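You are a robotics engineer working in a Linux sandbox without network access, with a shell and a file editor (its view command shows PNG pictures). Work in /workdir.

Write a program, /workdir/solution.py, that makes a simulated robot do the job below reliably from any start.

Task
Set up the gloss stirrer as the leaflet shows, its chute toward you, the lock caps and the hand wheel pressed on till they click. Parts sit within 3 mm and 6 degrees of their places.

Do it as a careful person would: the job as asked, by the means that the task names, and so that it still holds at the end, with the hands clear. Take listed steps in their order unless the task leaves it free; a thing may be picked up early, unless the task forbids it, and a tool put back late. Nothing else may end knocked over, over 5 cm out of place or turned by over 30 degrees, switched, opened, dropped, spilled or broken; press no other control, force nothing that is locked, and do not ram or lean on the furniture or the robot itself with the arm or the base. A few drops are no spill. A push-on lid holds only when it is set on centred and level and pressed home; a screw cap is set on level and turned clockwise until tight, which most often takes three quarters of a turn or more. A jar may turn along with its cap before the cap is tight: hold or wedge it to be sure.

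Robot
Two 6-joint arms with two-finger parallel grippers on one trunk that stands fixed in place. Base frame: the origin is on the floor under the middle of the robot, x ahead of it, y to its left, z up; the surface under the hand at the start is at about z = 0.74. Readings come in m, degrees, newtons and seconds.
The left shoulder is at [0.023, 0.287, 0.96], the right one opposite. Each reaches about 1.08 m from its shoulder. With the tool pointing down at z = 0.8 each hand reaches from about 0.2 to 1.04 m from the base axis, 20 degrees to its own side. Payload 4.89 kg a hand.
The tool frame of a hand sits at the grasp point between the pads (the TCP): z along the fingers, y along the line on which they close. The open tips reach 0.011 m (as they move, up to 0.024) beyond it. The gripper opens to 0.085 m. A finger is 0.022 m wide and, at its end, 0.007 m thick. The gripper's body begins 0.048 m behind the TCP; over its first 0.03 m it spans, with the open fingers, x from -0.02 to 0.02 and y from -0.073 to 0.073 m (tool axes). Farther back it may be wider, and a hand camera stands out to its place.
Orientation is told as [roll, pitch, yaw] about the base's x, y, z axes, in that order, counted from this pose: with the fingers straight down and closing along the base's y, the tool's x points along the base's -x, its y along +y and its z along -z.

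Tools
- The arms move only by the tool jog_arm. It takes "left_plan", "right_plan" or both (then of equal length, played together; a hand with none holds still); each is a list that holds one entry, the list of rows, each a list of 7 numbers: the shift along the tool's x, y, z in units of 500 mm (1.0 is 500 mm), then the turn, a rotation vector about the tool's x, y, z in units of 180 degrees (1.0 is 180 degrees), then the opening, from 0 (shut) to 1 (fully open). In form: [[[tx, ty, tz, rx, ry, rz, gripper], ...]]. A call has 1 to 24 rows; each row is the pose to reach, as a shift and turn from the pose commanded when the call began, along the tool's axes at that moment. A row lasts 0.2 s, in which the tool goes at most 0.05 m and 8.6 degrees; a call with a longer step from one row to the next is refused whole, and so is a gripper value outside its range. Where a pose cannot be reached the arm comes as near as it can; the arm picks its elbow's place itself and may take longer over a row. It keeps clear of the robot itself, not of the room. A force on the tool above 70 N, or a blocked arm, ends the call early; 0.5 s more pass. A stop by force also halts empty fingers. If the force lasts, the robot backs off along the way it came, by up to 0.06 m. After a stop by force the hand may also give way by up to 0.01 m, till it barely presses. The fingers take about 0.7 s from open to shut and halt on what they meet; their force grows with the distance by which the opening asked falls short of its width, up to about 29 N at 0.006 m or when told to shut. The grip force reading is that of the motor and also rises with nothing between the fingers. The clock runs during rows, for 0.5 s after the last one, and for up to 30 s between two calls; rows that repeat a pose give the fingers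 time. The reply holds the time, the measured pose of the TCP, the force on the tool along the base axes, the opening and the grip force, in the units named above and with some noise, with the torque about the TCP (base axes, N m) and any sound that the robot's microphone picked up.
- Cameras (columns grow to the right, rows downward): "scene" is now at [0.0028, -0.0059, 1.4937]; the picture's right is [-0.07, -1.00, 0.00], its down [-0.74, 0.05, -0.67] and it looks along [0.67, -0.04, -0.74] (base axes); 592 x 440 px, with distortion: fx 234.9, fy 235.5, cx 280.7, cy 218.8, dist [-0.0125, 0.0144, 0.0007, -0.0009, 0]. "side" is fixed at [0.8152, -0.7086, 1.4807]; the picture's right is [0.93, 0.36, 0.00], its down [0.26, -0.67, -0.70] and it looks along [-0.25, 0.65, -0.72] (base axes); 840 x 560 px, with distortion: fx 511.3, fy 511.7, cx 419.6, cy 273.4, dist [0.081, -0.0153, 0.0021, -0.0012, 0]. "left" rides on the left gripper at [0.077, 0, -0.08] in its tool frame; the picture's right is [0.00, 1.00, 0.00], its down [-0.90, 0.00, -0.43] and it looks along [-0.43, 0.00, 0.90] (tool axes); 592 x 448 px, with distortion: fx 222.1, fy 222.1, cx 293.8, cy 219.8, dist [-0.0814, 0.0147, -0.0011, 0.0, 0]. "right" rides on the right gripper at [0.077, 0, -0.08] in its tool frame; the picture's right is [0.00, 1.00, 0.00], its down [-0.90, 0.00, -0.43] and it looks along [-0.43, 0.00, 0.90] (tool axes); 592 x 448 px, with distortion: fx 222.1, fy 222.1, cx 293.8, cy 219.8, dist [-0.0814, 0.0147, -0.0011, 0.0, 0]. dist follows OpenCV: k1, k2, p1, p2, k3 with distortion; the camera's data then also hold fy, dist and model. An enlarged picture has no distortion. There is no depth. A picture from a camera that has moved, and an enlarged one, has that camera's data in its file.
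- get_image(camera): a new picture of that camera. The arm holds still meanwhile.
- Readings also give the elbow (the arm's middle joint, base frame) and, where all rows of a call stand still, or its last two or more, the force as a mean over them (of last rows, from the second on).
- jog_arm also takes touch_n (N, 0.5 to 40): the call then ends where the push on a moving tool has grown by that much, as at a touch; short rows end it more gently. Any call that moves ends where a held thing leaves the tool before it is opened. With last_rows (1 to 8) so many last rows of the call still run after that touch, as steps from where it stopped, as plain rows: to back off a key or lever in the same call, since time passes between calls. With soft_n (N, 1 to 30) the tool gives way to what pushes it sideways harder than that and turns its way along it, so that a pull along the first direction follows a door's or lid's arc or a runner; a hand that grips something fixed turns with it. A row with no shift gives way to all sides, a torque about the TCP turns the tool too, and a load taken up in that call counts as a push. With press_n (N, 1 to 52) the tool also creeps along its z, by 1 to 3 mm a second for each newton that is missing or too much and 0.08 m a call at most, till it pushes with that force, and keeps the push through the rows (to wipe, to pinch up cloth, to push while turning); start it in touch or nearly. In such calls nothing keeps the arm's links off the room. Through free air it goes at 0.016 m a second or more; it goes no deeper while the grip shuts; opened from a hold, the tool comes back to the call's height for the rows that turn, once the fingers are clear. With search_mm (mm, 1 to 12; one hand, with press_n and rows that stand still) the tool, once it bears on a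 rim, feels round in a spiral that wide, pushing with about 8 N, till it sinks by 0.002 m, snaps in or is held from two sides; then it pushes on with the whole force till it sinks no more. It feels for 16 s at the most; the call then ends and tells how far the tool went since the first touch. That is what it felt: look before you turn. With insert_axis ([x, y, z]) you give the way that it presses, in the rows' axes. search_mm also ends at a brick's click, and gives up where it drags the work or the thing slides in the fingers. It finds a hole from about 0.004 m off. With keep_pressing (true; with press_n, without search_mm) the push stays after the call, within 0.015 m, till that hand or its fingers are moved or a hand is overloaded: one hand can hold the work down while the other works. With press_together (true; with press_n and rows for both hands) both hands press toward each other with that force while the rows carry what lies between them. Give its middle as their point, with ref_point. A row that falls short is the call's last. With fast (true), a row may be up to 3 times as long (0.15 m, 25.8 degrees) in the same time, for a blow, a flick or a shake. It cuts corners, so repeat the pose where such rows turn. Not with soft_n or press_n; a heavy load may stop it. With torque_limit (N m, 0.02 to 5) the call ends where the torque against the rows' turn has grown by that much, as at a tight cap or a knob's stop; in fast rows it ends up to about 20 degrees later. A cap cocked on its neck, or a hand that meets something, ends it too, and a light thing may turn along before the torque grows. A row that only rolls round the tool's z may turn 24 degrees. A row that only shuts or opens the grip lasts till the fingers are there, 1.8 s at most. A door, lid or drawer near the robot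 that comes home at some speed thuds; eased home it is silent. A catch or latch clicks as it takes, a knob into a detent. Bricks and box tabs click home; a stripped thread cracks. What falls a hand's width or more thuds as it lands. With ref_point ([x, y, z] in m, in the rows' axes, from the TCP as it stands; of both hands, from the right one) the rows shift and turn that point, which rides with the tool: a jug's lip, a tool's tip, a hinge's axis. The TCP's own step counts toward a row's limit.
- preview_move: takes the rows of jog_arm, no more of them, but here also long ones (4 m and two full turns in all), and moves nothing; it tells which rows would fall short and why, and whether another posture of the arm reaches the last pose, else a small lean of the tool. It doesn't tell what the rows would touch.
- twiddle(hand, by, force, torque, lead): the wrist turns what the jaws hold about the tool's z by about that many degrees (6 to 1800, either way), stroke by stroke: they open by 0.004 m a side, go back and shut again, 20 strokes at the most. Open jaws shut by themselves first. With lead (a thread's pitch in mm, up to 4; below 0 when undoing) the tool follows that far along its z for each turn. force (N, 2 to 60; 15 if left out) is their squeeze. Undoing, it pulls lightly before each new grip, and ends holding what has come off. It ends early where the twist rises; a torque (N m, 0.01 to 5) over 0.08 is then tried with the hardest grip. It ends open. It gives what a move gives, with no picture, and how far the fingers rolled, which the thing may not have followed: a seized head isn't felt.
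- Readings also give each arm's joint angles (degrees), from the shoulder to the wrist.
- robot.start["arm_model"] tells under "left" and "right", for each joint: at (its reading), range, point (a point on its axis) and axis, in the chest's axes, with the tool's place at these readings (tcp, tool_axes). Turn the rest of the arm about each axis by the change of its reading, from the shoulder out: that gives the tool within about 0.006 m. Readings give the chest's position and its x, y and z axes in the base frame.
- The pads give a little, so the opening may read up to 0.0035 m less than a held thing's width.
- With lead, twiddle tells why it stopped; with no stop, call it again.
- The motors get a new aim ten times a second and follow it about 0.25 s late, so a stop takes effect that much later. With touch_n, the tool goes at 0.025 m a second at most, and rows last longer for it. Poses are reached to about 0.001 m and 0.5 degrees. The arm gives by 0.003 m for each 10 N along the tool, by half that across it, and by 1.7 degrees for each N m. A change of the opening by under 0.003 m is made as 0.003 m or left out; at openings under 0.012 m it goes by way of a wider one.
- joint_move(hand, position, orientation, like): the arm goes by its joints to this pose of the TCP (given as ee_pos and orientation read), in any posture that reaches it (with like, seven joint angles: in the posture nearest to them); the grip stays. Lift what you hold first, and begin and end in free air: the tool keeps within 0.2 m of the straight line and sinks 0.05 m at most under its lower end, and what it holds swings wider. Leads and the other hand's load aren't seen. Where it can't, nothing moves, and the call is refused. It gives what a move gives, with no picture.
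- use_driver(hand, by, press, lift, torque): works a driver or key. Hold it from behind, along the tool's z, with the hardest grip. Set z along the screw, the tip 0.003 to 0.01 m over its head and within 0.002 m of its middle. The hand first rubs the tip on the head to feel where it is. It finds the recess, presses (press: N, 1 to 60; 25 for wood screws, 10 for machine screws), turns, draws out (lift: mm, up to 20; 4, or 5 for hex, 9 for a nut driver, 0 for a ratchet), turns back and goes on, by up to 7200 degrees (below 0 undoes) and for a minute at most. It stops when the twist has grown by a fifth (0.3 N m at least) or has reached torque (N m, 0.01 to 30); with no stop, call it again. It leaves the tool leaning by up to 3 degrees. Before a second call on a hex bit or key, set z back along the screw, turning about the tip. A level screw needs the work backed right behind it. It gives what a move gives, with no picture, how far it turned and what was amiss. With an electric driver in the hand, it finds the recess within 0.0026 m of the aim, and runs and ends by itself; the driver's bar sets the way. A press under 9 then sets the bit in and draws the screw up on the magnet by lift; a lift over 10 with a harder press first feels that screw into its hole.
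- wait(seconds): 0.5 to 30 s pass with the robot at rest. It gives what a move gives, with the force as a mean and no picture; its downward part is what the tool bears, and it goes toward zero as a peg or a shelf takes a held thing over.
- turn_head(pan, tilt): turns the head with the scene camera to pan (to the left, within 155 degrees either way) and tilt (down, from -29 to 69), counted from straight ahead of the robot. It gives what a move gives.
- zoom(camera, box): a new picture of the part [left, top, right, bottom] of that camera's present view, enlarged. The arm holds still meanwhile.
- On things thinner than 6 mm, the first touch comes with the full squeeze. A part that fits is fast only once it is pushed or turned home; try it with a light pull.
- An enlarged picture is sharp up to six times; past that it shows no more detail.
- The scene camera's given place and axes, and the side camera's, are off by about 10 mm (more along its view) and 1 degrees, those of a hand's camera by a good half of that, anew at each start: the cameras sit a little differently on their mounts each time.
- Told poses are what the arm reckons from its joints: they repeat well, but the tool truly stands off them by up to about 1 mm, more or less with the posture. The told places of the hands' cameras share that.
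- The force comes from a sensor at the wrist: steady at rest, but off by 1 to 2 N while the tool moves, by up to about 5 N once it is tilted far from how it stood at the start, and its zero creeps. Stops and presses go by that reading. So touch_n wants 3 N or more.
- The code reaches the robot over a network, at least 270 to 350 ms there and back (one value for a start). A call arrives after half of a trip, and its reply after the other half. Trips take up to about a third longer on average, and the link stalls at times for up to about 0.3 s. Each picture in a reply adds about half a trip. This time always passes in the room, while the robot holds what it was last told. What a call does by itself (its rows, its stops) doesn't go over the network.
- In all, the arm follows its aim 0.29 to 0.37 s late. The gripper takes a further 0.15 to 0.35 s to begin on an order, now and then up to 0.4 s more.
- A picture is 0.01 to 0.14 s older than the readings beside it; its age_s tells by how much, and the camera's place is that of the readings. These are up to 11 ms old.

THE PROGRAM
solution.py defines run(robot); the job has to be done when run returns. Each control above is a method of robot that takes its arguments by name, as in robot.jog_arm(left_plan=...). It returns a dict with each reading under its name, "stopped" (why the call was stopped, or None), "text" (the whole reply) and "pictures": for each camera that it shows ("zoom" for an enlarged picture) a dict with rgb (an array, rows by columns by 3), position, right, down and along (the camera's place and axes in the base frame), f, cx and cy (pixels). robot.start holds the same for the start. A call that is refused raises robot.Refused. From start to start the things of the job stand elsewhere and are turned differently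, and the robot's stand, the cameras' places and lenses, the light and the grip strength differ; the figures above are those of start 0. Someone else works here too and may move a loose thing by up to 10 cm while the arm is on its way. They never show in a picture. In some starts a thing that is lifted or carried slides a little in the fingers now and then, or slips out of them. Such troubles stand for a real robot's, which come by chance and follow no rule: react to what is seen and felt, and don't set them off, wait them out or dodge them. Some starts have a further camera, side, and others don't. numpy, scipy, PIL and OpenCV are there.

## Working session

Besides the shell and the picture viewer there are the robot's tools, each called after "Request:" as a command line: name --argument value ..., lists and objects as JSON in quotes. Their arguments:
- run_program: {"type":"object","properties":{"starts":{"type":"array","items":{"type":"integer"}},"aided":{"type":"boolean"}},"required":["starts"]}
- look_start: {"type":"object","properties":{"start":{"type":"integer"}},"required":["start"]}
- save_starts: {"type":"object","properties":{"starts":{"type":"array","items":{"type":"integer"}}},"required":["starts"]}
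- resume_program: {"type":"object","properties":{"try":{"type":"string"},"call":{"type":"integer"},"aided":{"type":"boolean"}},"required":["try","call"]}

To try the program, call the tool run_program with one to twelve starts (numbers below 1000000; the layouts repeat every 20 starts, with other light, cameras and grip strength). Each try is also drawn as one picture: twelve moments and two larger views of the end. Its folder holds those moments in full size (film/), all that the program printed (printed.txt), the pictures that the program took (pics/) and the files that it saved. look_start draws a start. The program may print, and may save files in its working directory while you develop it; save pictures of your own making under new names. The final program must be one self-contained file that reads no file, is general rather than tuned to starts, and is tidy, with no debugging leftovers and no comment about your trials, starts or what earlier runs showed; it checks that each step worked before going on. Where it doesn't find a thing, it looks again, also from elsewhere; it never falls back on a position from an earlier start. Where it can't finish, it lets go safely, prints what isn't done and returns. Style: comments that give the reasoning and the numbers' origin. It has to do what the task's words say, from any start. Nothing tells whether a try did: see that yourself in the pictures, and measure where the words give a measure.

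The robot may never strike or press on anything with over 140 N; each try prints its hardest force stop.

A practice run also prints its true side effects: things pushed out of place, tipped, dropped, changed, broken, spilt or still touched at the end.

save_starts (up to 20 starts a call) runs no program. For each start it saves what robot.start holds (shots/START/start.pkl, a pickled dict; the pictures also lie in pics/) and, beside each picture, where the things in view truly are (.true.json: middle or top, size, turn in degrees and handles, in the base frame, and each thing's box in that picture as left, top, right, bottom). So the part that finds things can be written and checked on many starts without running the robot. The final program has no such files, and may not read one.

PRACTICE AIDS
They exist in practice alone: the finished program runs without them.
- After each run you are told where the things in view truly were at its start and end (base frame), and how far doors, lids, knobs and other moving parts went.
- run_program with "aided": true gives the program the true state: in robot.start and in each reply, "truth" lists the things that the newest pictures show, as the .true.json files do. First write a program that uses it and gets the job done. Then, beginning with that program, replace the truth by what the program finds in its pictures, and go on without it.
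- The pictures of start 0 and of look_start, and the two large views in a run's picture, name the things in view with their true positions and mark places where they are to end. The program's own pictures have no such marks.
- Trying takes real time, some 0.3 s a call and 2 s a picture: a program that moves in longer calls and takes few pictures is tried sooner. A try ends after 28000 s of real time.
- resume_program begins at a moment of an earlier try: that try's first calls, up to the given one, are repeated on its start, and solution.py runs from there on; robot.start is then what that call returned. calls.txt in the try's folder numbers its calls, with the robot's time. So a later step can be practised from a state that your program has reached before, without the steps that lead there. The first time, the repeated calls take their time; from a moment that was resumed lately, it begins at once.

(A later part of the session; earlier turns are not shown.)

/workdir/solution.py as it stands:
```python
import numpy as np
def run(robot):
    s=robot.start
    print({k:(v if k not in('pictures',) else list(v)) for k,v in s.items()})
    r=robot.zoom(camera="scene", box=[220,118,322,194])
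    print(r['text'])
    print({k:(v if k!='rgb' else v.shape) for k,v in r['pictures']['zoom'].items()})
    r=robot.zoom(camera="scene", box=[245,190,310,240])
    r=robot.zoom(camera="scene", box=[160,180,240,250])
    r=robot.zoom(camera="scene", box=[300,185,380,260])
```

```bash
cd /workdir; cat > /tmp/sum.py <<'EOF'
import json,pickle,glob
for i in range(20):
    s=pickle.load(open(f'shots/{i}/start.pkl','rb'))
    th={}
    for f in glob.glob(f'shots/{i}/pics/*.true.json'):
        for t in json.load(open(f))['things']:
            if 'size' not in t: 
                th[(t['name'],())]=t; continue
            th[(t['name'],tuple(t['centre']))]=t
    print('==',i,len(s['pictures']),s['left_ee_pos'],s['right_ee_pos'],s['head pan, tilt'],s['chest position'])
    out=[]
    for k in sorted(th):
        t=th[k]
        if 'size' not in t: out.append(str(t)); continue
        c=t['centre']
        out.append('%s %.3f %.3f z%.3f %s y%d'%(t['name'].replace('stirrer ',''),c[0],c[1],t['foot_top_z'][0],'x'.join('%d'%round(1000*v) for v in t['size']),t['yaw']))
    print('   '+'; '.join(out))
EOF
python3 /tmp/sum.py
```

```text
== 0 4 [0.5411, 0.1476, 1.0574] [0.6704, -0.278, 1.0035] [-3.8, 47.9] [0.0, -0.0001, 0.9601]
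   bowl tray 0.724 0.274 z0.740 250x270x22 y-88; glitter chute 0.601 0.313 z0.744 32x32x31 y93; hand wheel 0.511 -0.210 z0.740 52x52x40 y57; lock cap 0.602 -0.390 z0.744 22x22x20 y-92; lock cap 0.654 -0.391 z0.744 22x22x20 y-92; shaft bushing 0.627 -0.326 z0.744 26x26x20 y-92; bowl 0.774 0.276 z0.744 137x137x66 y-88; leaflet 0.988 -0.040 z0.740 420x193x265 y-90; lid 0.755 -0.309 z0.744 200x137x26 y-92; lid tray 0.703 -0.308 z0.740 250x270x12 y-92; stand 0.688 -0.040 z0.740 200x140x97 y-90; stirring paddle 0.641 0.231 z0.744 104x18x102 y-88
== 1 4 [0.59, 0.3603, 1.0059] [0.5915, -0.2245, 1.0751] [5.5, 51.0] [0.0, 0.0001, 0.96]
   bowl tray 0.616 0.319 z0.740 250x270x22 y-91; {'name': 'dishtowel', 'centre': [0.674, 0.676, 0.759], 'corners': [[0.568, 0.603, 0.743], [0.76, 0.556, 0.745], [0.762, 0.739, 0.747], [0.644, 0.784, 0.754]], 'top_z': 0.8, 'own_corners': [[0.647, 0.761, 0.743], [0.568, 0.603, 0.743], [0.762, 0.585, 0.743], [0.71, 0.812, 0.743]], 'lies_open': 0.31, 'box': [396, 158, 544, 276]}; glitter chute 0.569 0.467 z0.740 32x32x31 y-16; hand wheel 0.443 -0.109 z0.740 52x52x40 y102; lock cap 0.567 -0.304 z0.744 22x22x20 y-89; lock cap 0.619 -0.303 z0.744 22x22x20 y-89; shaft bushing 0.589 -0.239 z0.744 26x26x20 y-89; bowl 0.666 0.318 z0.744 137x137x66 y-91; lid 0.715 -0.217 z0.744 200x137x26 y-89; lid tray 0.663 -0.218 z0.740 250x270x12 y-89; stand 0.638 0.060 z0.740 200x140x97 y-90; stirring paddle 0.531 0.281 z0.744 104x18x102 y-91
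== 2 4 [0.6321, 0.2984, 1.0274] [0.5268, -0.1899, 1.0775] [-3.0, 51.9] [0.0, 0.0002, 0.96]
   bowl tray 0.668 0.265 z0.740 250x270x22 y-91; {'name': 'dishtowel', 'centre': [0.674, 0.626, 0.759], 'corners': [[0.568, 0.553, 0.743], [0.76, 0.506, 0.745], [0.762, 0.689, 0.747], [0.644, 0.734, 0.754]], 'top_z': 0.8, 'own_corners': [[0.647, 0.711, 0.743], [0.568, 0.553, 0.743], [0.762, 0.535, 0.743], [0.71, 0.762, 0.743]], 'lies_open': 0.31, 'box': [400, 128, 548, 251]}; glitter chute 0.553 0.335 z0.730 32x32x31 y70; hand wheel 0.427 -0.145 z0.740 52x52x40 y71; lock cap 0.575 -0.353 z0.744 22x22x20 y-84; lock cap 0.627 -0.347 z0.744 22x22x20 y-84; shaft bushing 0.591 -0.286 z0.744 26x26x20 y-84; bowl 0.718 0.265 z0.744 137x137x66 y-91; lid 0.715 -0.252 z0.744 200x137x26 y-84; lid tray 0.663 -0.258 z0.740 250x270x12 y-84; stand 0.638 0.010 z0.740 200x140x97 y-90; stirring paddle 0.582 0.227 z0.744 104x18x102 y-91
== 3 4 [0.6598, 0.185, 1.0531] [0.5191, -0.2118, 1.0288] [-2.2, 51.4] [-0.0001, -0.0001, 0.96]
   bowl tray 0.626 0.258 z0.740 250x270x22 y-93; glitter chute 0.490 0.211 z0.752 32x32x31 y-112; hand wheel 0.460 -0.118 z0.740 52x52x40 y-43; lock cap 0.500 -0.379 z0.744 22x22x20 y-94; lock cap 0.552 -0.383 z0.744 22x22x20 y-94; shaft bushing 0.527 -0.316 z0.744 26x26x20 y-94; bowl 0.676 0.255 z0.744 137x137x66 y-93; leaflet 0.888 0.016 z0.740 420x193x265 y-92; lid 0.655 -0.305 z0.744 200x137x26 y-94; lid tray 0.603 -0.301 z0.740 250x270x12 y-94; stand 0.588 0.010 z0.740 200x140x97 y-90; stirring paddle 0.539 0.222 z0.744 104x18x102 y-93
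== 4 4 [0.6573, 0.24, 1.0839] [0.5768, -0.2504, 1.0904] [0.7, 51.4] [0.0001, 0.0, 0.96]
   bowl tray 0.674 0.297 z0.740 250x270x22 y-87; glitter chute 0.699 0.190 z0.744 32x32x31 y-26; hand wheel 0.436 -0.194 z0.740 52x52x40 y117; lock cap 0.555 -0.349 z0.744 22x22x20 y-89; lock cap 0.607 -0.348 z0.744 22x22x20 y-89; shaft bushing 0.578 -0.283 z0.744 26x26x20 y-89; bowl 0.724 0.300 z0.744 137x137x66 y-87; leaflet 0.937 0.061 z0.740 420x193x265 y-87; lid 0.704 -0.262 z0.744 200x137x26 y-89; lid tray 0.652 -0.263 z0.740 250x270x12 y-89; stand 0.638 0.010 z0.740 200x140x97 y-90; stirring paddle 0.591 0.254 z0.744 104x18x102 y-87
== 5 4 [0.6615, 0.1972, 1.0219] [0.5968, -0.2857, 1.0663] [-3.9, 45.6] [-0.0001, 0.0, 0.9601]
   bowl tray 0.687 0.222 z0.740 250x270x22 y-97; glitter chute 0.612 0.368 z0.737 32x32x31 y-83; hand wheel 0.608 -0.287 z0.744 52x52x40 y-122; lock cap 0.601 -0.426 z0.744 22x22x20 y-97; lock cap 0.653 -0.432 z0.744 22x22x20 y-97; shaft bushing 0.632 -0.364 z0.744 26x26x20 y-97; bowl 0.737 0.216 z0.744 137x137x66 y-97; leaflet 0.992 -0.017 z0.740 420x193x265 y-89; lid 0.761 -0.361 z0.744 200x137x26 y-97; lid tray 0.709 -0.354 z0.740 250x270x12 y-97; stand 0.688 -0.040 z0.740 200x140x97 y-90; stirring paddle 0.598 0.193 z0.744 104x18x102 y-97
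== 6 4 [0.5366, 0.1623, 1.0257] [0.6551, -0.3439, 0.9962] [-5.6, 41.1] [-0.0003, -0.0001, 0.9599]
   bowl tray 0.715 0.163 z0.740 250x270x22 y-92; glitter chute 0.683 0.356 z0.740 32x32x31 y18; hand wheel 0.613 -0.288 z0.744 52x52x40 y52; lock cap 0.597 -0.445 z0.744 22x22x20 y-96; lock cap 0.649 -0.450 z0.744 22x22x20 y-96; shaft bushing 0.626 -0.382 z0.744 26x26x20 y-96; bowl 0.765 0.161 z0.744 137x137x66 y-92; lid 0.755 -0.374 z0.744 200x137x26 y-96; lid tray 0.703 -0.369 z0.740 250x270x12 y-96; stand 0.688 -0.090 z0.740 200x140x97 y-90; stirring paddle 0.628 0.126 z0.744 104x18x102 y-92
== 7 4 [0.538, 0.1581, 1.0233] [0.618, -0.263, 1.0106] [-9.8, 41.5] [-0.0001, 0.0, 0.96]
   bowl tray 0.719 0.214 z0.740 250x270x22 y-84; glitter chute 0.701 0.352 z0.729 32x32x31 y-111; hand wheel 0.536 -0.140 z0.740 52x52x40 y29; lock cap 0.659 -0.405 z0.744 22x22x20 y-91; lock cap 0.711 -0.406 z0.744 22x22x20 y-91; shaft bushing 0.683 -0.340 z0.744 26x26x20 y-91; bowl 0.769 0.219 z0.744 137x137x66 y-84; lid 0.811 -0.322 z0.744 200x137x26 y-91; lid tray 0.759 -0.321 z0.740 250x270x12 y-91; stand 0.738 -0.040 z0.740 200x140x97 y-90; stirring paddle 0.639 0.165 z0.744 104x18x102 y-84
== 8 4 [0.6599, 0.1804, 1.0312] [0.5135, -0.2243, 1.0573] [2.7, 56.0] [-0.0, -0.0, 0.96]
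   bowl tray 0.564 0.240 z0.740 250x270x22 y-94; glitter chute 0.573 0.381 z0.740 32x32x31 y-19; hand wheel 0.363 -0.233 z0.740 52x52x40 y31; lock cap 0.498 -0.397 z0.744 22x22x20 y-96; lock cap 0.550 -0.402 z0.744 22x22x20 y-96; shaft bushing 0.528 -0.334 z0.744 26x26x20 y-96; bowl 0.614 0.237 z0.744 137x137x66 y-94; leaflet 0.899 -0.026 z0.740 420x193x265 y-90; lid 0.656 -0.327 z0.744 200x137x26 y-96; lid tray 0.604 -0.322 z0.740 250x270x12 y-96; stand 0.588 -0.040 z0.740 200x140x97 y-90; stirring paddle 0.477 0.206 z0.744 104x18x102 y-94
== 9 4 [0.5226, 0.2013, 1.0314] [0.53, -0.1828, 1.0238] [4.0, 50.6] [-0.0, 0.0, 0.9601]
   bowl tray 0.670 0.288 z0.740 250x270x22 y-84; glitter chute 0.703 0.397 z0.730 32x32x31 y177; hand wheel 0.486 -0.145 z0.740 52x52x40 y58; lock cap 0.610 -0.345 z0.744 22x22x20 y-90; lock cap 0.662 -0.345 z0.744 22x22x20 y-90; shaft bushing 0.633 -0.280 z0.744 26x26x20 y-90; bowl 0.719 0.293 z0.744 137x137x66 y-84; lid 0.760 -0.260 z0.744 200x137x26 y-90; lid tray 0.708 -0.260 z0.740 250x270x12 y-90; stand 0.688 0.010 z0.740 200x140x97 y-90; stirring paddle 0.589 0.239 z0.744 104x18x102 y-84
== 10 4 [0.5894, 0.4494, 1.0011] [0.6237, -0.1593, 1.0161] [10.3, 50.2] [0.0001, 0.0001, 0.9601]
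   bowl tray 0.597 0.385 z0.740 250x270x22 y-83; {'name': 'dishtowel', 'centre': [0.624, 0.726, 0.759], 'corners': [[0.518, 0.653, 0.743], [0.71, 0.606, 0.745], [0.712, 0.789, 0.747], [0.594, 0.834, 0.754]], 'top_z': 0.8, 'own_corners': [[0.597, 0.811, 0.743], [0.518, 0.653, 0.743], [0.712, 0.635, 0.743], [0.66, 0.862, 0.743]], 'lies_open': 0.31, 'box': [382, 117, 544, 253]}; glitter chute 0.521 0.515 z0.740 32x32x31 y-33; hand wheel 0.503 -0.126 z0.744 52x52x40 y-113; lock cap 0.508 -0.273 z0.744 22x22x20 y-96; lock cap 0.560 -0.279 z0.744 22x22x20 y-96; shaft bushing 0.538 -0.211 z0.744 26x26x20 y-96; bowl 0.647 0.391 z0.744 137x137x66 y-83; leaflet 0.883 0.122 z0.740 420x193x265 y-91; lid 0.666 -0.205 z0.744 200x137x26 y-96; lid tray 0.615 -0.199 z0.740 250x270x12 y-96; stand 0.588 0.110 z0.740 200x140x97 y-90; stirring paddle 0.518 0.334 z0.744 104x18x102 y-83
== 11 4 [0.5281, 0.1883, 1.0751] [0.5243, -0.1994, 1.0509] [4.6, 52.4] [-0.0002, 0.0001, 0.96]
   bowl tray 0.606 0.278 z0.740 250x270x22 y-79; glitter chute 0.488 0.181 z0.752 32x32x31 y51; hand wheel 0.422 -0.158 z0.740 52x52x40 y40; lock cap 0.515 -0.352 z0.744 22x22x20 y-90; lock cap 0.567 -0.352 z0.744 22x22x20 y-90; shaft bushing 0.538 -0.287 z0.744 26x26x20 y-90; bowl 0.655 0.287 z0.744 137x137x66 y-79; lid 0.665 -0.267 z0.744 200x137x26 y-90; lid tray 0.613 -0.267 z0.740 250x270x12 y-90; stand 0.588 0.010 z0.740 200x140x97 y-90; stirring paddle 0.530 0.223 z0.744 104x18x102 y-79
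== 12 4 [0.6282, 0.255, 1.0752] [0.5688, -0.2329, 1.0109] [0.2, 48.6] [-0.0001, -0.0001, 0.96]
   bowl tray 0.701 0.233 z0.740 250x270x22 y-95; glitter chute 0.590 0.337 z0.744 32x32x31 y135; hand wheel 0.519 -0.151 z0.740 52x52x40 y157; lock cap 0.610 -0.395 z0.744 22x22x20 y-90; lock cap 0.662 -0.395 z0.744 22x22x20 y-90; shaft bushing 0.633 -0.330 z0.744 26x26x20 y-90; bowl 0.751 0.229 z0.744 137x137x66 y-95; lid 0.760 -0.310 z0.744 200x137x26 y-90; lid tray 0.708 -0.310 z0.740 250x270x12 y-90; stand 0.688 -0.040 z0.740 200x140x97 y-90; stirring paddle 0.613 0.200 z0.744 104x18x102 y-95
== 13 4 [0.7015, 0.2523, 1.005] [0.6776, -0.363, 1.0378] [0.6, 53.9] [0.0002, 0.0, 0.9599]
   bowl tray 0.603 0.252 z0.740 250x270x22 y-78; {'name': 'dishtowel', 'centre': [0.624, 0.576, 0.759], 'corners': [[0.518, 0.503, 0.743], [0.71, 0.456, 0.745], [0.712, 0.639, 0.747], [0.594, 0.684, 0.754]], 'top_z': 0.8, 'own_corners': [[0.597, 0.661, 0.743], [0.518, 0.503, 0.743], [0.712, 0.485, 0.743], [0.66, 0.712, 0.743]], 'lies_open': 0.31, 'box': [405, 36, 586, 197]}; glitter chute 0.488 0.373 z0.740 32x32x31 y147; hand wheel 0.391 -0.215 z0.740 52x52x40 y-14; lock cap 0.513 -0.414 z0.744 22x22x20 y-91; lock cap 0.565 -0.414 z0.744 22x22x20 y-91; shaft bushing 0.537 -0.349 z0.744 26x26x20 y-91; bowl 0.652 0.263 z0.744 137x137x66 y-78; leaflet 0.890 0.029 z0.740 420x193x265 y-93; lid 0.664 -0.330 z0.744 200x137x26 y-91; lid tray 0.612 -0.330 z0.740 250x270x12 y-91; stand 0.588 -0.040 z0.740 200x140x97 y-90; stirring paddle 0.529 0.195 z0.744 104x18x102 y-78
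== 14 4 [0.5732, 0.2325, 1.0746] [0.5189, -0.2117, 1.0795] [-1.5, 48.5] [-0.0001, 0.0, 0.9602]
   bowl tray 0.654 0.206 z0.740 250x270x22 y-88; glitter chute 0.551 0.309 z0.730 32x32x31 y-11; hand wheel 0.526 -0.219 z0.744 52x52x40 y-31; lock cap 0.546 -0.399 z0.744 22x22x20 y-90; lock cap 0.598 -0.400 z0.744 22x22x20 y-90; shaft bushing 0.570 -0.334 z0.744 26x26x20 y-90; bowl 0.704 0.208 z0.744 137x137x66 y-88; lid 0.697 -0.315 z0.744 200x137x26 y-90; lid tray 0.645 -0.315 z0.740 250x270x12 y-90; stand 0.638 -0.040 z0.740 200x140x97 y-90; stirring paddle 0.571 0.163 z0.744 104x18x102 y-88
== 15 4 [0.5889, 0.2928, 0.9829] [0.6411, -0.2817, 1.0153] [1.5, 54.2] [0.0, -0.0001, 0.96]
   bowl tray 0.609 0.351 z0.740 250x270x22 y-85; {'name': 'dishtowel', 'centre': [0.624, 0.676, 0.759], 'corners': [[0.518, 0.603, 0.743], [0.71, 0.556, 0.745], [0.712, 0.739, 0.747], [0.594, 0.784, 0.754]], 'top_z': 0.8, 'own_corners': [[0.597, 0.761, 0.743], [0.518, 0.603, 0.743], [0.712, 0.585, 0.743], [0.66, 0.812, 0.743]], 'lies_open': 0.31, 'box': [441, 128, 597, 262]}; glitter chute 0.502 0.256 z0.732 32x32x31 y-141; hand wheel 0.376 -0.114 z0.740 52x52x40 y116; lock cap 0.514 -0.287 z0.744 22x22x20 y-89; lock cap 0.566 -0.287 z0.744 22x22x20 y-89; shaft bushing 0.537 -0.222 z0.744 26x26x20 y-89; bowl 0.658 0.355 z0.744 137x137x66 y-85; leaflet 0.881 0.075 z0.740 420x193x265 y-93; lid 0.664 -0.201 z0.744 200x137x26 y-89; lid tray 0.612 -0.201 z0.740 250x270x12 y-89; stand 0.588 0.060 z0.740 200x140x97 y-90; stirring paddle 0.527 0.303 z0.744 104x18x102 y-85
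== 16 4 [0.5445, 0.1333, 1.0861] [0.6749, -0.3918, 0.9931] [-5.6, 50.5] [-0.0002, -0.0001, 0.9597]
   bowl tray 0.660 0.187 z0.740 250x270x22 y-86; glitter chute 0.514 0.096 z0.726 32x32x31 y-106; hand wheel 0.460 -0.283 z0.740 52x52x40 y-138; lock cap 0.548 -0.470 z0.744 22x22x20 y-101; lock cap 0.598 -0.480 z0.744 22x22x20 y-101; shaft bushing 0.583 -0.410 z0.744 26x26x20 y-101; bowl 0.710 0.191 z0.744 137x137x66 y-86; leaflet 0.938 -0.090 z0.740 420x193x265 y-90; lid 0.711 -0.416 z0.744 200x137x26 y-101; lid tray 0.660 -0.406 z0.740 250x270x12 y-101; stand 0.638 -0.090 z0.740 200x140x97 y-90; stirring paddle 0.578 0.142 z0.744 104x18x102 y-86
== 17 4 [0.6677, 0.2869, 1.0327] [0.533, -0.174, 1.0925] [5.1, 50.8] [-0.0001, 0.0, 0.9602]
   bowl tray 0.587 0.345 z0.740 250x270x22 y-81; glitter chute 0.583 0.241 z0.744 32x32x31 y-161; hand wheel 0.537 -0.145 z0.744 52x52x40 y-111; lock cap 0.496 -0.321 z0.744 22x22x20 y-94; lock cap 0.548 -0.325 z0.744 22x22x20 y-94; shaft bushing 0.524 -0.258 z0.744 26x26x20 y-94; bowl 0.636 0.353 z0.744 137x137x66 y-81; leaflet 0.877 0.084 z0.740 420x193x265 y-90; lid 0.652 -0.247 z0.744 200x137x26 y-94; lid tray 0.600 -0.243 z0.740 250x270x12 y-94; stand 0.588 0.060 z0.740 200x140x97 y-90; stirring paddle 0.509 0.293 z0.744 104x18x102 y-81
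== 18 4 [0.5335, 0.3311, 1.0545] [0.6512, -0.2457, 0.9975] [7.9, 48.8] [-0.0001, -0.0, 0.9599]
   bowl tray 0.695 0.336 z0.740 250x270x22 y-86; glitter chute 0.593 0.439 z0.744 32x32x31 y-140; hand wheel 0.515 -0.153 z0.740 52x52x40 y171; lock cap 0.614 -0.293 z0.744 22x22x20 y-88; lock cap 0.666 -0.290 z0.744 22x22x20 y-88; shaft bushing 0.634 -0.227 z0.744 26x26x20 y-88; bowl 0.745 0.340 z0.744 137x137x66 y-86; lid 0.760 -0.201 z0.744 200x137x26 y-88; lid tray 0.708 -0.203 z0.740 250x270x12 y-88; stand 0.688 0.060 z0.740 200x140x97 y-90; stirring paddle 0.614 0.290 z0.744 104x18x102 y-86
== 19 4 [0.5039, 0.2459, 1.0675] [0.5478, -0.1182, 1.0179] [7.3, 52.9] [0.0, -0.0001, 0.96]
   bowl tray 0.585 0.336 z0.740 250x270x22 y-106; glitter chute 0.589 0.485 z0.740 32x32x31 y-104; hand wheel 0.389 -0.066 z0.740 52x52x40 y35; lock cap 0.512 -0.290 z0.744 22x22x20 y-92; lock cap 0.564 -0.292 z0.744 22x22x20 y-92; shaft bushing 0.537 -0.226 z0.744 26x26x20 y-92; bowl 0.632 0.322 z0.744 137x137x66 y-106; leaflet 0.893 0.102 z0.740 420x193x265 y-90; lid 0.664 -0.210 z0.744 200x137x26 y-92; lid tray 0.612 -0.208 z0.740 250x270x12 y-92; stand 0.588 0.060 z0.740 200x140x97 y-90; stirring paddle 0.492 0.322 z0.744 104x18x102 y-106
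```

```bash
cd /workdir; cat > /tmp/m.py <<'EOF'
import json,pickle,glob,cv2,numpy as np
tiles=[]
for i in range(20):
    best=None
    for cam in ['left','side','right']:
        for t in json.load(open(f'shots/{i}/pics/000_{cam}.true.json'))['things']:
            if t['name']=='glitter chute':
                if cam=='left': print(i,t)
                b=t['box']; im=cv2.imread(f'shots/{i}/pics/000_{cam}.png')
                cx,cy=(b[0]+b[2])//2,(b[1]+b[3])//2
                im=cv2.copyMakeBorder(im,40,40,40,40,cv2.BORDER_CONSTANT)
                c=cv2.resize(im[cy+40-30:cy+40+30,cx+40-30:cx+40+30],(180,180),interpolation=cv2.INTER_CUBIC)
                cv2.putText(c,f'{i}{cam}',(2,14),0,0.5,(0,255,0),1)
                if cam!='right': tiles.append(c)
while len(tiles)%8: tiles.append(np.zeros_like(tiles[0]))
cv2.imwrite('/tmp/m.png',np.vstack([np.hstack(tiles[i:i+8]) for i in range(0,len(tiles),8)]))
EOF
python3 /tmp/m.py
```

```text
0 {'name': 'glitter chute', 'centre': [0.601, 0.313, 0.759], 'size': [0.032, 0.032, 0.031], 'yaw': 93.0, 'tilt': 0, 'foot_top_z': [0.744, 0.775], 'box': [377, 189, 397, 207]}Traceback (most recent call last):
  File "/tmp/m.py", line 9, in <module>
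    b=t['box']; im=cv2.imread(f'shots/{i}/pics/000_{cam}.png')
      ~^^^^^^^
KeyError: 'box'
```

View /tmp/m.png

```text
The path /tmp/m.png does not exist. Please provide a valid path.
```

```bash
cd /workdir; cat > /tmp/m.py <<'EOF'
import json,pickle,glob,cv2,numpy as np
tiles=[]
for i in range(20):
    done=False
    for cam in ['left','side']:
        for t in json.load(open(f'shots/{i}/pics/000_{cam}.true.json'))['things']:
            if t['name']=='glitter chute':
                if not done: print(i,t); done=True
                if 'box' not in t: continue
                b=t['box']; im=cv2.imread(f'shots/{i}/pics/000_{cam}.png')
                cx,cy=(b[0]+b[2])//2,(b[1]+b[3])//2
                im=cv2.copyMakeBorder(im,40,40,40,40,cv2.BORDER_CONSTANT)
                c=cv2.resize(im[cy+40-30:cy+40+30,cx+40-30:cx+40+30],(180,180),interpolation=cv2.INTER_CUBIC)
                cv2.putText(c,f'{i}{cam}',(2,14),0,0.5,(0,255,0),1)
                if cam!='right': tiles.append(c)
while len(tiles)%8: tiles.append(np.zeros_like(tiles[0]))
cv2.imwrite('/tmp/m.png',np.vstack([np.hstack(tiles[i:i+8]) for i in range(0,len(tiles),8)]))
EOF
python3 /tmp/m.py
```

```text
0 {'name': 'glitter chute', 'centre': [0.601, 0.313, 0.759], 'size': [0.032, 0.032, 0.031], 'yaw': 93.0, 'tilt': 0, 'foot_top_z': [0.744, 0.775], 'box': [377, 189, 397, 207]}
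1 {'name': 'glitter chute', 'centre': [0.569, 0.467, 0.755], 'size': [0.032, 0.032, 0.031], 'yaw': -16.0, 'tilt': 0, 'foot_top_z': [0.74, 0.771], 'box': [354, 152, 379, 176]}
2 {'name': 'glitter chute', 'centre': [0.553, 0.335, 0.757], 'size': [0.032, 0.032, 0.031], 'yaw': 70.0, 'tilt': 68, 'foot_top_z': [0.73, 0.783], 'box': [307, 103, 330, 130]}
3 {'name': 'glitter chute', 'centre': [0.49, 0.211, 0.767], 'size': [0.032, 0.032, 0.031], 'yaw': -112.0, 'tilt': 0, 'foot_top_z': [0.752, 0.783], 'box': [304, 25, 329, 56]}
4 {'name': 'glitter chute', 'centre': [0.699, 0.19, 0.759], 'size': [0.032, 0.032, 0.031], 'yaw': -26.0, 'tilt': 0, 'foot_top_z': [0.744, 0.775], 'box': [257, 176, 274, 195]}
5 {'name': 'glitter chute', 'centre': [0.612, 0.368, 0.757], 'size': [0.032, 0.032, 0.031], 'yaw': -83.0, 'tilt': 12, 'foot_top_z': [0.737, 0.776], 'box': [397, 126, 424, 151]}
6 {'name': 'glitter chute', 'centre': [0.683, 0.356, 0.755], 'size': [0.032, 0.032, 0.031], 'yaw': 18.0, 'tilt': 180, 'foot_top_z': [0.74, 0.771], 'box': [383, 236, 402, 255]}
7 {'name': 'glitter chute', 'centre': [0.701, 0.352, 0.753], 'size': [0.032, 0.032, 0.031], 'yaw': -111.0, 'tilt': 68, 'foot_top_z': [0.729, 0.777], 'box': [389, 241, 411, 260]}
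8 {'name': 'glitter chute', 'centre': [0.573, 0.381, 0.755], 'size': [0.032, 0.032, 0.031], 'yaw': -19.0, 'tilt': 0, 'foot_top_z': [0.74, 0.771], 'box': [421, 96, 449, 122]}
9 {'name': 'glitter chute', 'centre': [0.703, 0.397, 0.757], 'size': [0.032, 0.032, 0.031], 'yaw': 177.0, 'tilt': 68, 'foot_top_z': [0.73, 0.783], 'box': [381, 251, 402, 265]}
10 {'name': 'glitter chute', 'centre': [0.521, 0.515, 0.755], 'size': [0.032, 0.032, 0.031], 'yaw': -33.0, 'tilt': 0, 'foot_top_z': [0.74, 0.771], 'box': [332, 107, 358, 133]}
11 {'name': 'glitter chute', 'centre': [0.488, 0.181, 0.767], 'size': [0.032, 0.032, 0.031], 'yaw': 51.0, 'tilt': 0, 'foot_top_z': [0.752, 0.783], 'box': [280, 130, 300, 152]}
12 {'name': 'glitter chute', 'centre': [0.59, 0.337, 0.759], 'size': [0.032, 0.032, 0.031], 'yaw': 135.0, 'tilt': 0, 'foot_top_z': [0.744, 0.775], 'box': [335, 128, 355, 149]}
13 {'name': 'glitter chute', 'centre': [0.488, 0.373, 0.755], 'size': [0.032, 0.032, 0.031], 'yaw': 147.0, 'tilt': 0, 'foot_top_z': [0.74, 0.771], 'box': [372, -17, 406, 17]}
14 {'name': 'glitter chute', 'centre': [0.551, 0.309, 0.757], 'size': [0.032, 0.032, 0.031], 'yaw': -11.0, 'tilt': 68, 'foot_top_z': [0.73, 0.783], 'box': [325, 142, 348, 162]}
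15 {'name': 'glitter chute', 'centre': [0.502, 0.256, 0.757], 'size': [0.032, 0.032, 0.031], 'yaw': -141.0, 'tilt': 67, 'foot_top_z': [0.732, 0.781], 'box': [254, 95, 280, 127]}
16 {'name': 'glitter chute', 'centre': [0.514, 0.096, 0.753], 'size': [0.032, 0.032, 0.031], 'yaw': -106.0, 'tilt': 68, 'foot_top_z': [0.726, 0.779], 'box': [264, 131, 284, 153]}
17 {'name': 'glitter chute', 'centre': [0.583, 0.241, 0.759], 'size': [0.032, 0.032, 0.031], 'yaw': -161.0, 'tilt': 0, 'foot_top_z': [0.744, 0.775], 'box': [248, 98, 273, 123]}
18 {'name': 'glitter chute', 'centre': [0.593, 0.439, 0.759], 'size': [0.032, 0.032, 0.031], 'yaw': -140.0, 'tilt': 0, 'foot_top_z': [0.744, 0.775], 'box': [339, 193, 358, 212]}
19 {'name': 'glitter chute', 'centre': [0.589, 0.485, 0.755], 'size': [0.032, 0.032, 0.031], 'yaw': -104.0, 'tilt': 0, 'foot_top_z': [0.74, 0.771], 'box': [408, 203, 427, 221]}
```

View /tmp/m.png

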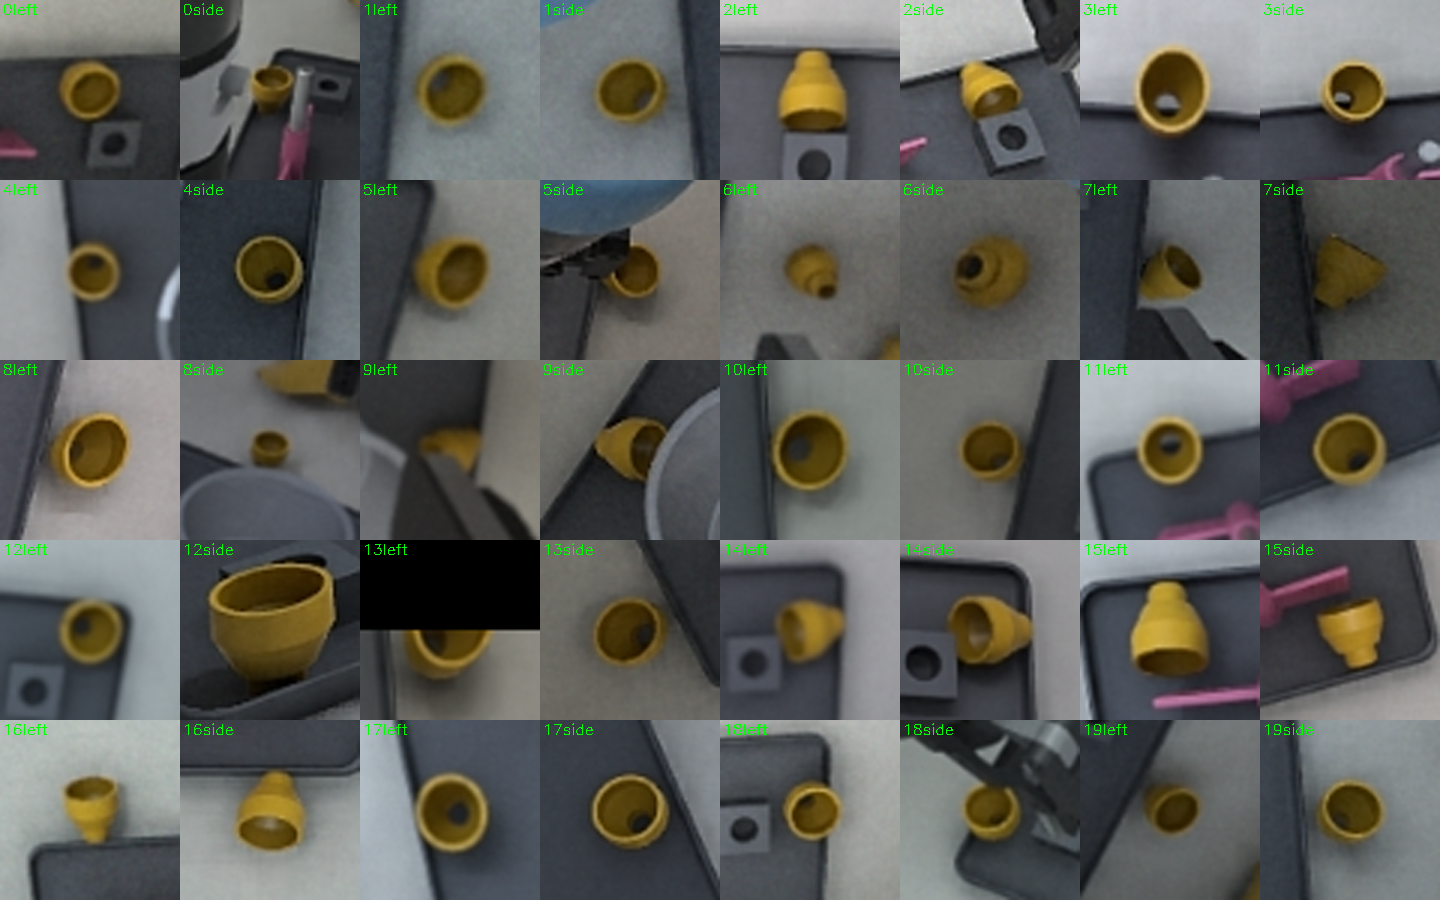

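```bash
cd /workdir; cat > /tmp/m.py <<'EOF'
import json,pickle,glob,cv2,numpy as np
tiles=[]
for i in range(20):
    im=cv2.imread(f'shots/{i}/pics/000_scene.png')
    c=cv2.resize(im[110:300,130:450],None,fx=1.2,fy=1.2,interpolation=cv2.INTER_CUBIC)
    cv2.putText(c,f'{i}',(2,14),0,0.5,(0,255,0),1)
    tiles.append(c)
cv2.imwrite('/tmp/m.png',np.vstack([np.hstack(tiles[i:i+4]) for i in range(0,len(tiles),4)]))
for i in range(20):
    s=pickle.load(open(f'shots/{i}/start.pkl','rb'))
    print(i,[(k,p['rgb'].shape[:2],p['f'],p['dist'][:2]) for k,p in s['pictures'].items() if k!='side'], s['pictures']['scene']['position'])
print(s['pictures']['left'].keys())
EOF
python3 /tmp/m.py
```

```text
0 [('scene', (440, 592), 234.9, array([-0.0125,  0.0144])), ('right', (448, 592), 222.1, array([-0.0814,  0.0147])), ('left', (448, 592), 222.1, array([-0.0814,  0.0147]))] [ 0.0028 -0.0059  1.4937]
1 [('scene', (440, 592), 261.0, array([-0.0125,  0.0144])), ('right', (448, 592), 222.1, array([-0.0814,  0.0147])), ('left', (448, 592), 222.1, array([-0.0814,  0.0147]))] [-8.000e-04  8.200e-03  1.489e+00]
2 [('scene', (440, 592), 232.0, array([-0.0125,  0.0144])), ('right', (448, 592), 222.1, array([-0.0814,  0.0147])), ('left', (448, 592), 222.1, array([-0.0814,  0.0147]))] [-0.0016 -0.0045  1.4878]
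3 [('scene', (440, 592), 298.7, array([-0.0125,  0.0144])), ('right', (448, 592), 222.1, array([-0.0814,  0.0147])), ('left', (448, 592), 222.1, array([-0.0814,  0.0147]))] [-1.0000e-03 -3.3000e-03  1.4884e+00]
4 [('scene', (440, 592), 312.0, array([-0.0125,  0.0144])), ('right', (448, 592), 222.1, array([-0.0814,  0.0147])), ('left', (448, 592), 222.1, array([-0.0814,  0.0147]))] [-1.0000e-03  1.1000e-03  1.4884e+00]
5 [('scene', (440, 592), 248.3, array([-0.0125,  0.0144])), ('right', (448, 592), 222.1, array([-0.0814,  0.0147])), ('left', (448, 592), 222.1, array([-0.0814,  0.0147]))] [ 0.0052 -0.0063  1.4973]
6 [('scene', (440, 592), 255.1, array([-0.0125,  0.0144])), ('right', (448, 592), 222.1, array([-0.0814,  0.0147])), ('left', (448, 592), 222.1, array([-0.0814,  0.0147]))] [ 0.0091 -0.0093  1.5048]
7 [('scene', (440, 592), 246.9, array([-0.0125,  0.0144])), ('right', (448, 592), 222.1, array([-0.0814,  0.0147])), ('left', (448, 592), 222.1, array([-0.0814,  0.0147]))] [ 0.0079 -0.0162  1.5041]
8 [('scene', (440, 592), 238.3, array([-0.0125,  0.0144])), ('right', (448, 592), 222.1, array([-0.0814,  0.0147])), ('left', (448, 592), 222.1, array([-0.0814,  0.0147]))] [-0.0066  0.0038  1.4818]
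9 [('scene', (440, 592), 262.5, array([-0.0125,  0.0144])), ('right', (448, 592), 222.1, array([-0.0814,  0.0147])), ('left', (448, 592), 222.1, array([-0.0814,  0.0147]))] [-2.0000e-04  6.0000e-03  1.4897e+00]
10 [('scene', (440, 592), 262.3, array([-0.0125,  0.0144])), ('right', (448, 592), 222.1, array([-0.0814,  0.0147])), ('left', (448, 592), 222.1, array([-0.0814,  0.0147]))] [-9.0000e-04  1.5400e-02  1.4903e+00]
11 [('scene', (440, 592), 248.1, array([-0.0125,  0.0144])), ('right', (448, 592), 222.1, array([-0.0814,  0.0147])), ('left', (448, 592), 222.1, array([-0.0814,  0.0147]))] [-0.0023  0.0067  1.487 ]
12 [('scene', (440, 592), 279.7, array([-0.0125,  0.0144])), ('right', (448, 592), 222.1, array([-0.0814,  0.0147])), ('left', (448, 592), 222.1, array([-0.0814,  0.0147]))] [2.3000e-03 4.0000e-04 1.4927e+00]
13 [('scene', (440, 592), 280.8, array([-0.0125,  0.0144])), ('right', (448, 592), 222.1, array([-0.0814,  0.0147])), ('left', (448, 592), 222.1, array([-0.0814,  0.0147]))] [-3.8000e-03  8.0000e-04  1.4849e+00]
14 [('scene', (440, 592), 236.4, array([-0.0125,  0.0144])), ('right', (448, 592), 222.1, array([-0.0814,  0.0147])), ('left', (448, 592), 222.1, array([-0.0814,  0.0147]))] [ 0.0023 -0.0023  1.4928]
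15 [('scene', (440, 592), 271.7, array([-0.0125,  0.0144])), ('right', (448, 592), 222.1, array([-0.0814,  0.0147])), ('left', (448, 592), 222.1, array([-0.0814,  0.0147]))] [-0.0042  0.0021  1.4844]
16 [('scene', (440, 592), 258.7, array([-0.0125,  0.0144])), ('right', (448, 592), 222.1, array([-0.0814,  0.0147])), ('left', (448, 592), 222.1, array([-0.0814,  0.0147]))] [-2.0000e-04 -8.4000e-03  1.4898e+00]
17 [('scene', (440, 592), 277.2, array([-0.0125,  0.0144])), ('right', (448, 592), 222.1, array([-0.0814,  0.0147])), ('left', (448, 592), 222.1, array([-0.0814,  0.0147]))] [-6.0000e-04  7.5000e-03  1.4893e+00]
18 [('scene', (440, 592), 285.1, array([-0.0125,  0.0144])), ('right', (448, 592), 222.1, array([-0.0814,  0.0147])), ('left', (448, 592), 222.1, array([-0.0814,  0.0147]))] [0.0092 0.0134 1.4832]
19 [('scene', (440, 592), 275.3, array([-0.0125,  0.0144])), ('right', (448, 592), 222.1, array([-0.0814,  0.0147])), ('left', (448, 592), 222.1, array([-0.0814,  0.0147]))] [-0.0033  0.0106  1.4862]
dict_keys(['position', 'right', 'down', 'along', 'f', 'cx', 'cy', 'fy', 'dist', 'model', 'age_s', 'rgb'])
```

View /tmp/m.png

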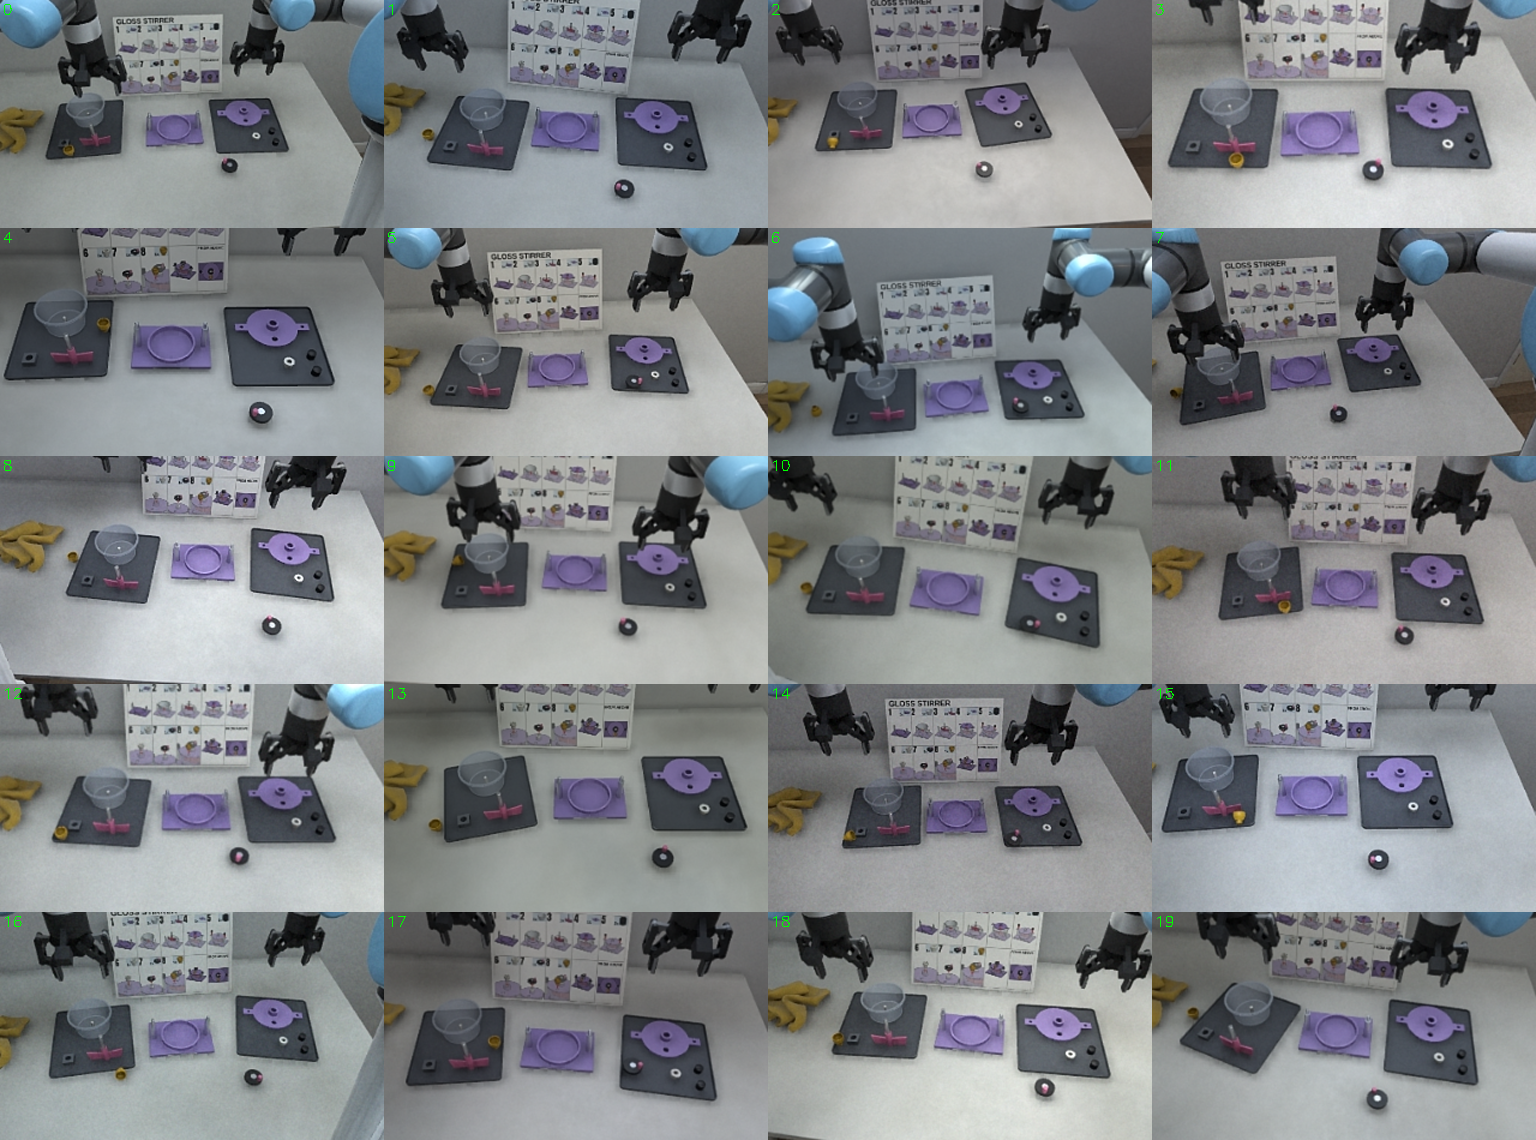

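```bash
mkdir -p /workdir/dev; cd /workdir; cat > dev/base.py <<'EOF'
import numpy as np, cv2, pickle
from scipy.spatial.transform import Rotation as Rot
DOWN=np.diag([-1.,1.,-1.])
def rotz(d): return Rot.from_euler('z',d,degrees=True).as_matrix()
def roty(d): return Rot.from_euler('y',d,degrees=True).as_matrix()
def rotx(d): return Rot.from_euler('x',d,degrees=True).as_matrix()
def ori2R(o): return Rot.from_euler('xyz',o,degrees=True).as_matrix()@DOWN
def R2ori(R): return Rot.from_matrix(R@DOWN).as_euler('xyz',degrees=True)
class Bot:
    def __init__(s,robot):
        s.r=robot; s.last=robot.start; s.grip={h:min(1,robot.start[h+'_finger_gap']/0.085) for h in('left','right')}; s.shots=[]
    def pose(s,h): return np.array(s.last[h+'_ee_pos']),ori2R(s.last[h+'_orientation'])
    def move(s,h,p,R=None,g=None,step=0.04,hold=0,**kw):
        for _ in range(6):
            p0,R0=s.pose(h)
            if R is None: R=R0
            if g is not None: s.grip[h]=g
            d=R0.T@(np.array(p)-p0); rv=Rot.from_matrix(R0.T@R).as_rotvec(degrees=True)
            n=int(max(1,np.ceil(np.linalg.norm(d)/step),np.ceil(np.linalg.norm(rv)/8)))
            m=min(n,24-hold)
            rows=[list(d*k/n/0.5)+list(rv*k/n/180)+[s.grip[h]] for k in range(1,m+1)]
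            rows+=[rows[-1]]*hold
            s.last=s.r.jog_arm(**{h+'_plan':[[[float(v) for v in r] for r in rows]]},**kw)
            if m==n or s.last['stopped']: break
        return s.last
    def truth(s,name):
        return [t for t in s.r.start['truth'] if name in t['name']]
    def zoom_at(s,h,P,half,tag):
        p,R=s.pose(h)
        c=p+R@np.array([0.077,0,-0.08]); ax=R@np.array([[0,1,0],[-0.9035,0,-0.4286],[-0.4286,0,0.9035]]).T
        q=ax.T@(np.array(P)-c); u=293.8+222.1*q[0]/q[2]; v=219.8+222.1*q[1]/q[2]
        w=max(49.5,222.1*half/q[2]); hh=w*448/592
        u=np.clip(u,w,592-w); v=np.clip(v,hh,448-hh)
        r=s.r.zoom(camera=h,box=[float(u-w),float(v-hh),float(u+w),float(v+hh)])
        s.shots.append(dict(tag=tag,pic=r['pictures']['zoom'],p=p,R=R,h=h))
        cv2.imwrite(f'v_{tag}.png',r['pictures']['zoom']['rgb'][...,::-1])
        return r
    def look(s,h,P,dist,R):
        # put the camera's axis through P, shifted off the fingers
        dirv=R@np.array([-0.17,0,0.985])
        c=np.array(P)-dist*dirv
        return s.move(h,c-R@np.array([0.077,0,-0.08]),R)
EOF
cat > dev/e1.py <<'EOF'
def run(robot):
    b=Bot(robot)
    T={t['name']:np.array(t['centre']) for t in robot.start['truth']}
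    r=b.move('left',[0.55,0.3,1.0],DOWN); print(r['text'], list(r.get('pictures',{})))
    # leaflet
    L=T['stirrer leaflet']
    b.move('right',[0.74,-0.04,0.98],roty(-35)@DOWN)
    r=robot.get_image(camera='right')
    for i,(dy,dz) in enumerate([(0.14,0.05),(0.0,0.05),(-0.14,0.05),(0.14,-0.06),(0,-0.06),(-0.14,-0.06)]):
        b.zoom_at('right',L+[dz*0.4-0.03,dy,dz],0.085,f'leaf{i}')
    S=T['stirrer stand']
    b.look('right',S,0.22,DOWN); b.zoom_at('right',S-[0,0,0.02],0.12,'stand_top')
    b.zoom_at('right',S+[0,0.088,0.03],0.03,'postL')
    b.look('right',S,0.28,roty(-40)@DOWN); b.zoom_at('right',S,0.12,'stand_side')
    b.zoom_at('right',S+[0,0.088,0.02],0.05,'postL_side')
    for n,k,hw in [('stirrer lid','lid',0.115),('shaft bushing','bush',0.03),('lock cap','cap',0.03),('hand wheel','wheel',0.04)]:
        b.look('right',T[n],0.2,DOWN); b.zoom_at('right',T[n],hw,k+'_top')
        b.look('right',T[n],0.22,roty(-45)@DOWN); b.zoom_at('right',T[n],hw,k+'_side')
    b.move('right',[0.6,-0.3,1.0],DOWN)
    for n,k,hw in [('stirrer bowl','bowl',0.1),('stirring paddle','pad',0.08),('glitter chute','chute',0.03)]:
        b.look('left',T[n],0.25,DOWN); b.zoom_at('left',T[n],hw,k+'_top')
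        b.look('left',T[n],0.28,roty(-45)@DOWN); b.zoom_at('left',T[n],hw,k+'_side')
    pickle.dump(b.shots,open('shots.pkl','wb'))
EOF
cat dev/base.py dev/e1.py > solution.py
```

```text
(no output)
```

Request:
run_program --starts '[0]' --aided true

```text
start 0: the program ran to its end; ended at 54 s after 44 calls; force stops 0; side effects: none; picture: runs/003_start0/film.png
truly, at the start (base frame, m): stirrer bowl middle [0.774, 0.276, 0.777], turned -88.0 degrees; stirring paddle middle [0.641, 0.231, 0.795], turned -88.0 degrees; stirrer lid middle [0.755, -0.309, 0.757], turned -92.0 degrees; shaft bushing middle [0.627, -0.326, 0.754], turned -92.0 degrees; glitter chute middle [0.601, 0.313, 0.759], turned 93.0 degrees; lock cap middle [0.602, -0.39, 0.754], turned -92.0 degrees; lock cap middle [0.654, -0.391, 0.754], turned -92.0 degrees; hand wheel middle [0.511, -0.21, 0.76], turned 57.0 degrees; stirrer lid tray middle [0.703, -0.308, 0.746], turned -92.0 degrees; stirrer stand middle [0.688, -0.04, 0.789], turned -90.0 degrees; bowl tray middle [0.724, 0.274, 0.751], turned -88.0 degrees; stirrer leaflet middle [0.988, -0.04, 0.873], turned -90.0 degrees
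truly, at the end (base frame, m): stirrer bowl middle [0.774, 0.276, 0.777], turned -88.0 degrees; stirring paddle middle [0.641, 0.231, 0.795], turned -88.0 degrees; stirrer lid middle [0.755, -0.309, 0.757], turned -92.0 degrees; shaft bushing middle [0.627, -0.326, 0.754], turned -92.0 degrees; glitter chute middle [0.601, 0.313, 0.759], turned 93.0 degrees; lock cap middle [0.602, -0.39, 0.754], turned -92.0 degrees; lock cap middle [0.654, -0.391, 0.754], turned -92.0 degrees; hand wheel middle [0.511, -0.21, 0.76], turned 57.0 degrees; stirrer lid tray middle [0.703, -0.308, 0.746], turned -92.0 degrees; bowl tray middle [0.724, 0.274, 0.751], turned -88.0 degrees; stirrer stand middle [0.688, -0.04, 0.789], turned -90.0 degrees; dishtowel middle [0.724, 0.576, 0.759], its own corners [[0.697, 0.661, 0.743], [0.618, 0.503, 0.743], [0.812, 0.485, 0.743], [0.76, 0.712, 0.743]], 31% lying open
time_s: 1.9
left_ee_pos: [0.5497, 0.2996, 1.0]
left_orientation: [-0.2, 0.0, 0.0]
left_force: [0.4, 0.0, -0.2]
left_ft_torque: [0.02, 0.03, 0.01]
left_finger_gap: 0.0853
left_grasp_force: 0.0
left_joint angles: [-1.7, 2.8, 0.0, 108.5, 111.3, 89.8, -1.7]
left_elbow: [0.0808, 0.4138, 1.3841]
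right_ee_pos: [0.6705, -0.2779, 1.0036]
right_orientation: [0.0, 0.1, 0.1]
right_force: [-0.5, 0.4, 0.1]
right_ft_torque: [-0.03, -0.08, 0.0]
right_finger_gap: 0.0853
right_grasp_force: 0.1
right_joint angles: [0.7, 19.0, 0.0, 88.2, 107.1, 90.0, 0.7]
right_elbow: [0.198, -0.4111, 1.362]
left joints allow a turn about the tool's z of: [170.0, -170.0]
chest position: [0.0, 0.0, 0.9601]
chest axes: [[1.0, 0.0001, 0.0], [-0.0001, 1.0, -0.0001], [0.0, 0.0001, 1.0]]
head pan, tilt: [-3.8, 47.9] []
```

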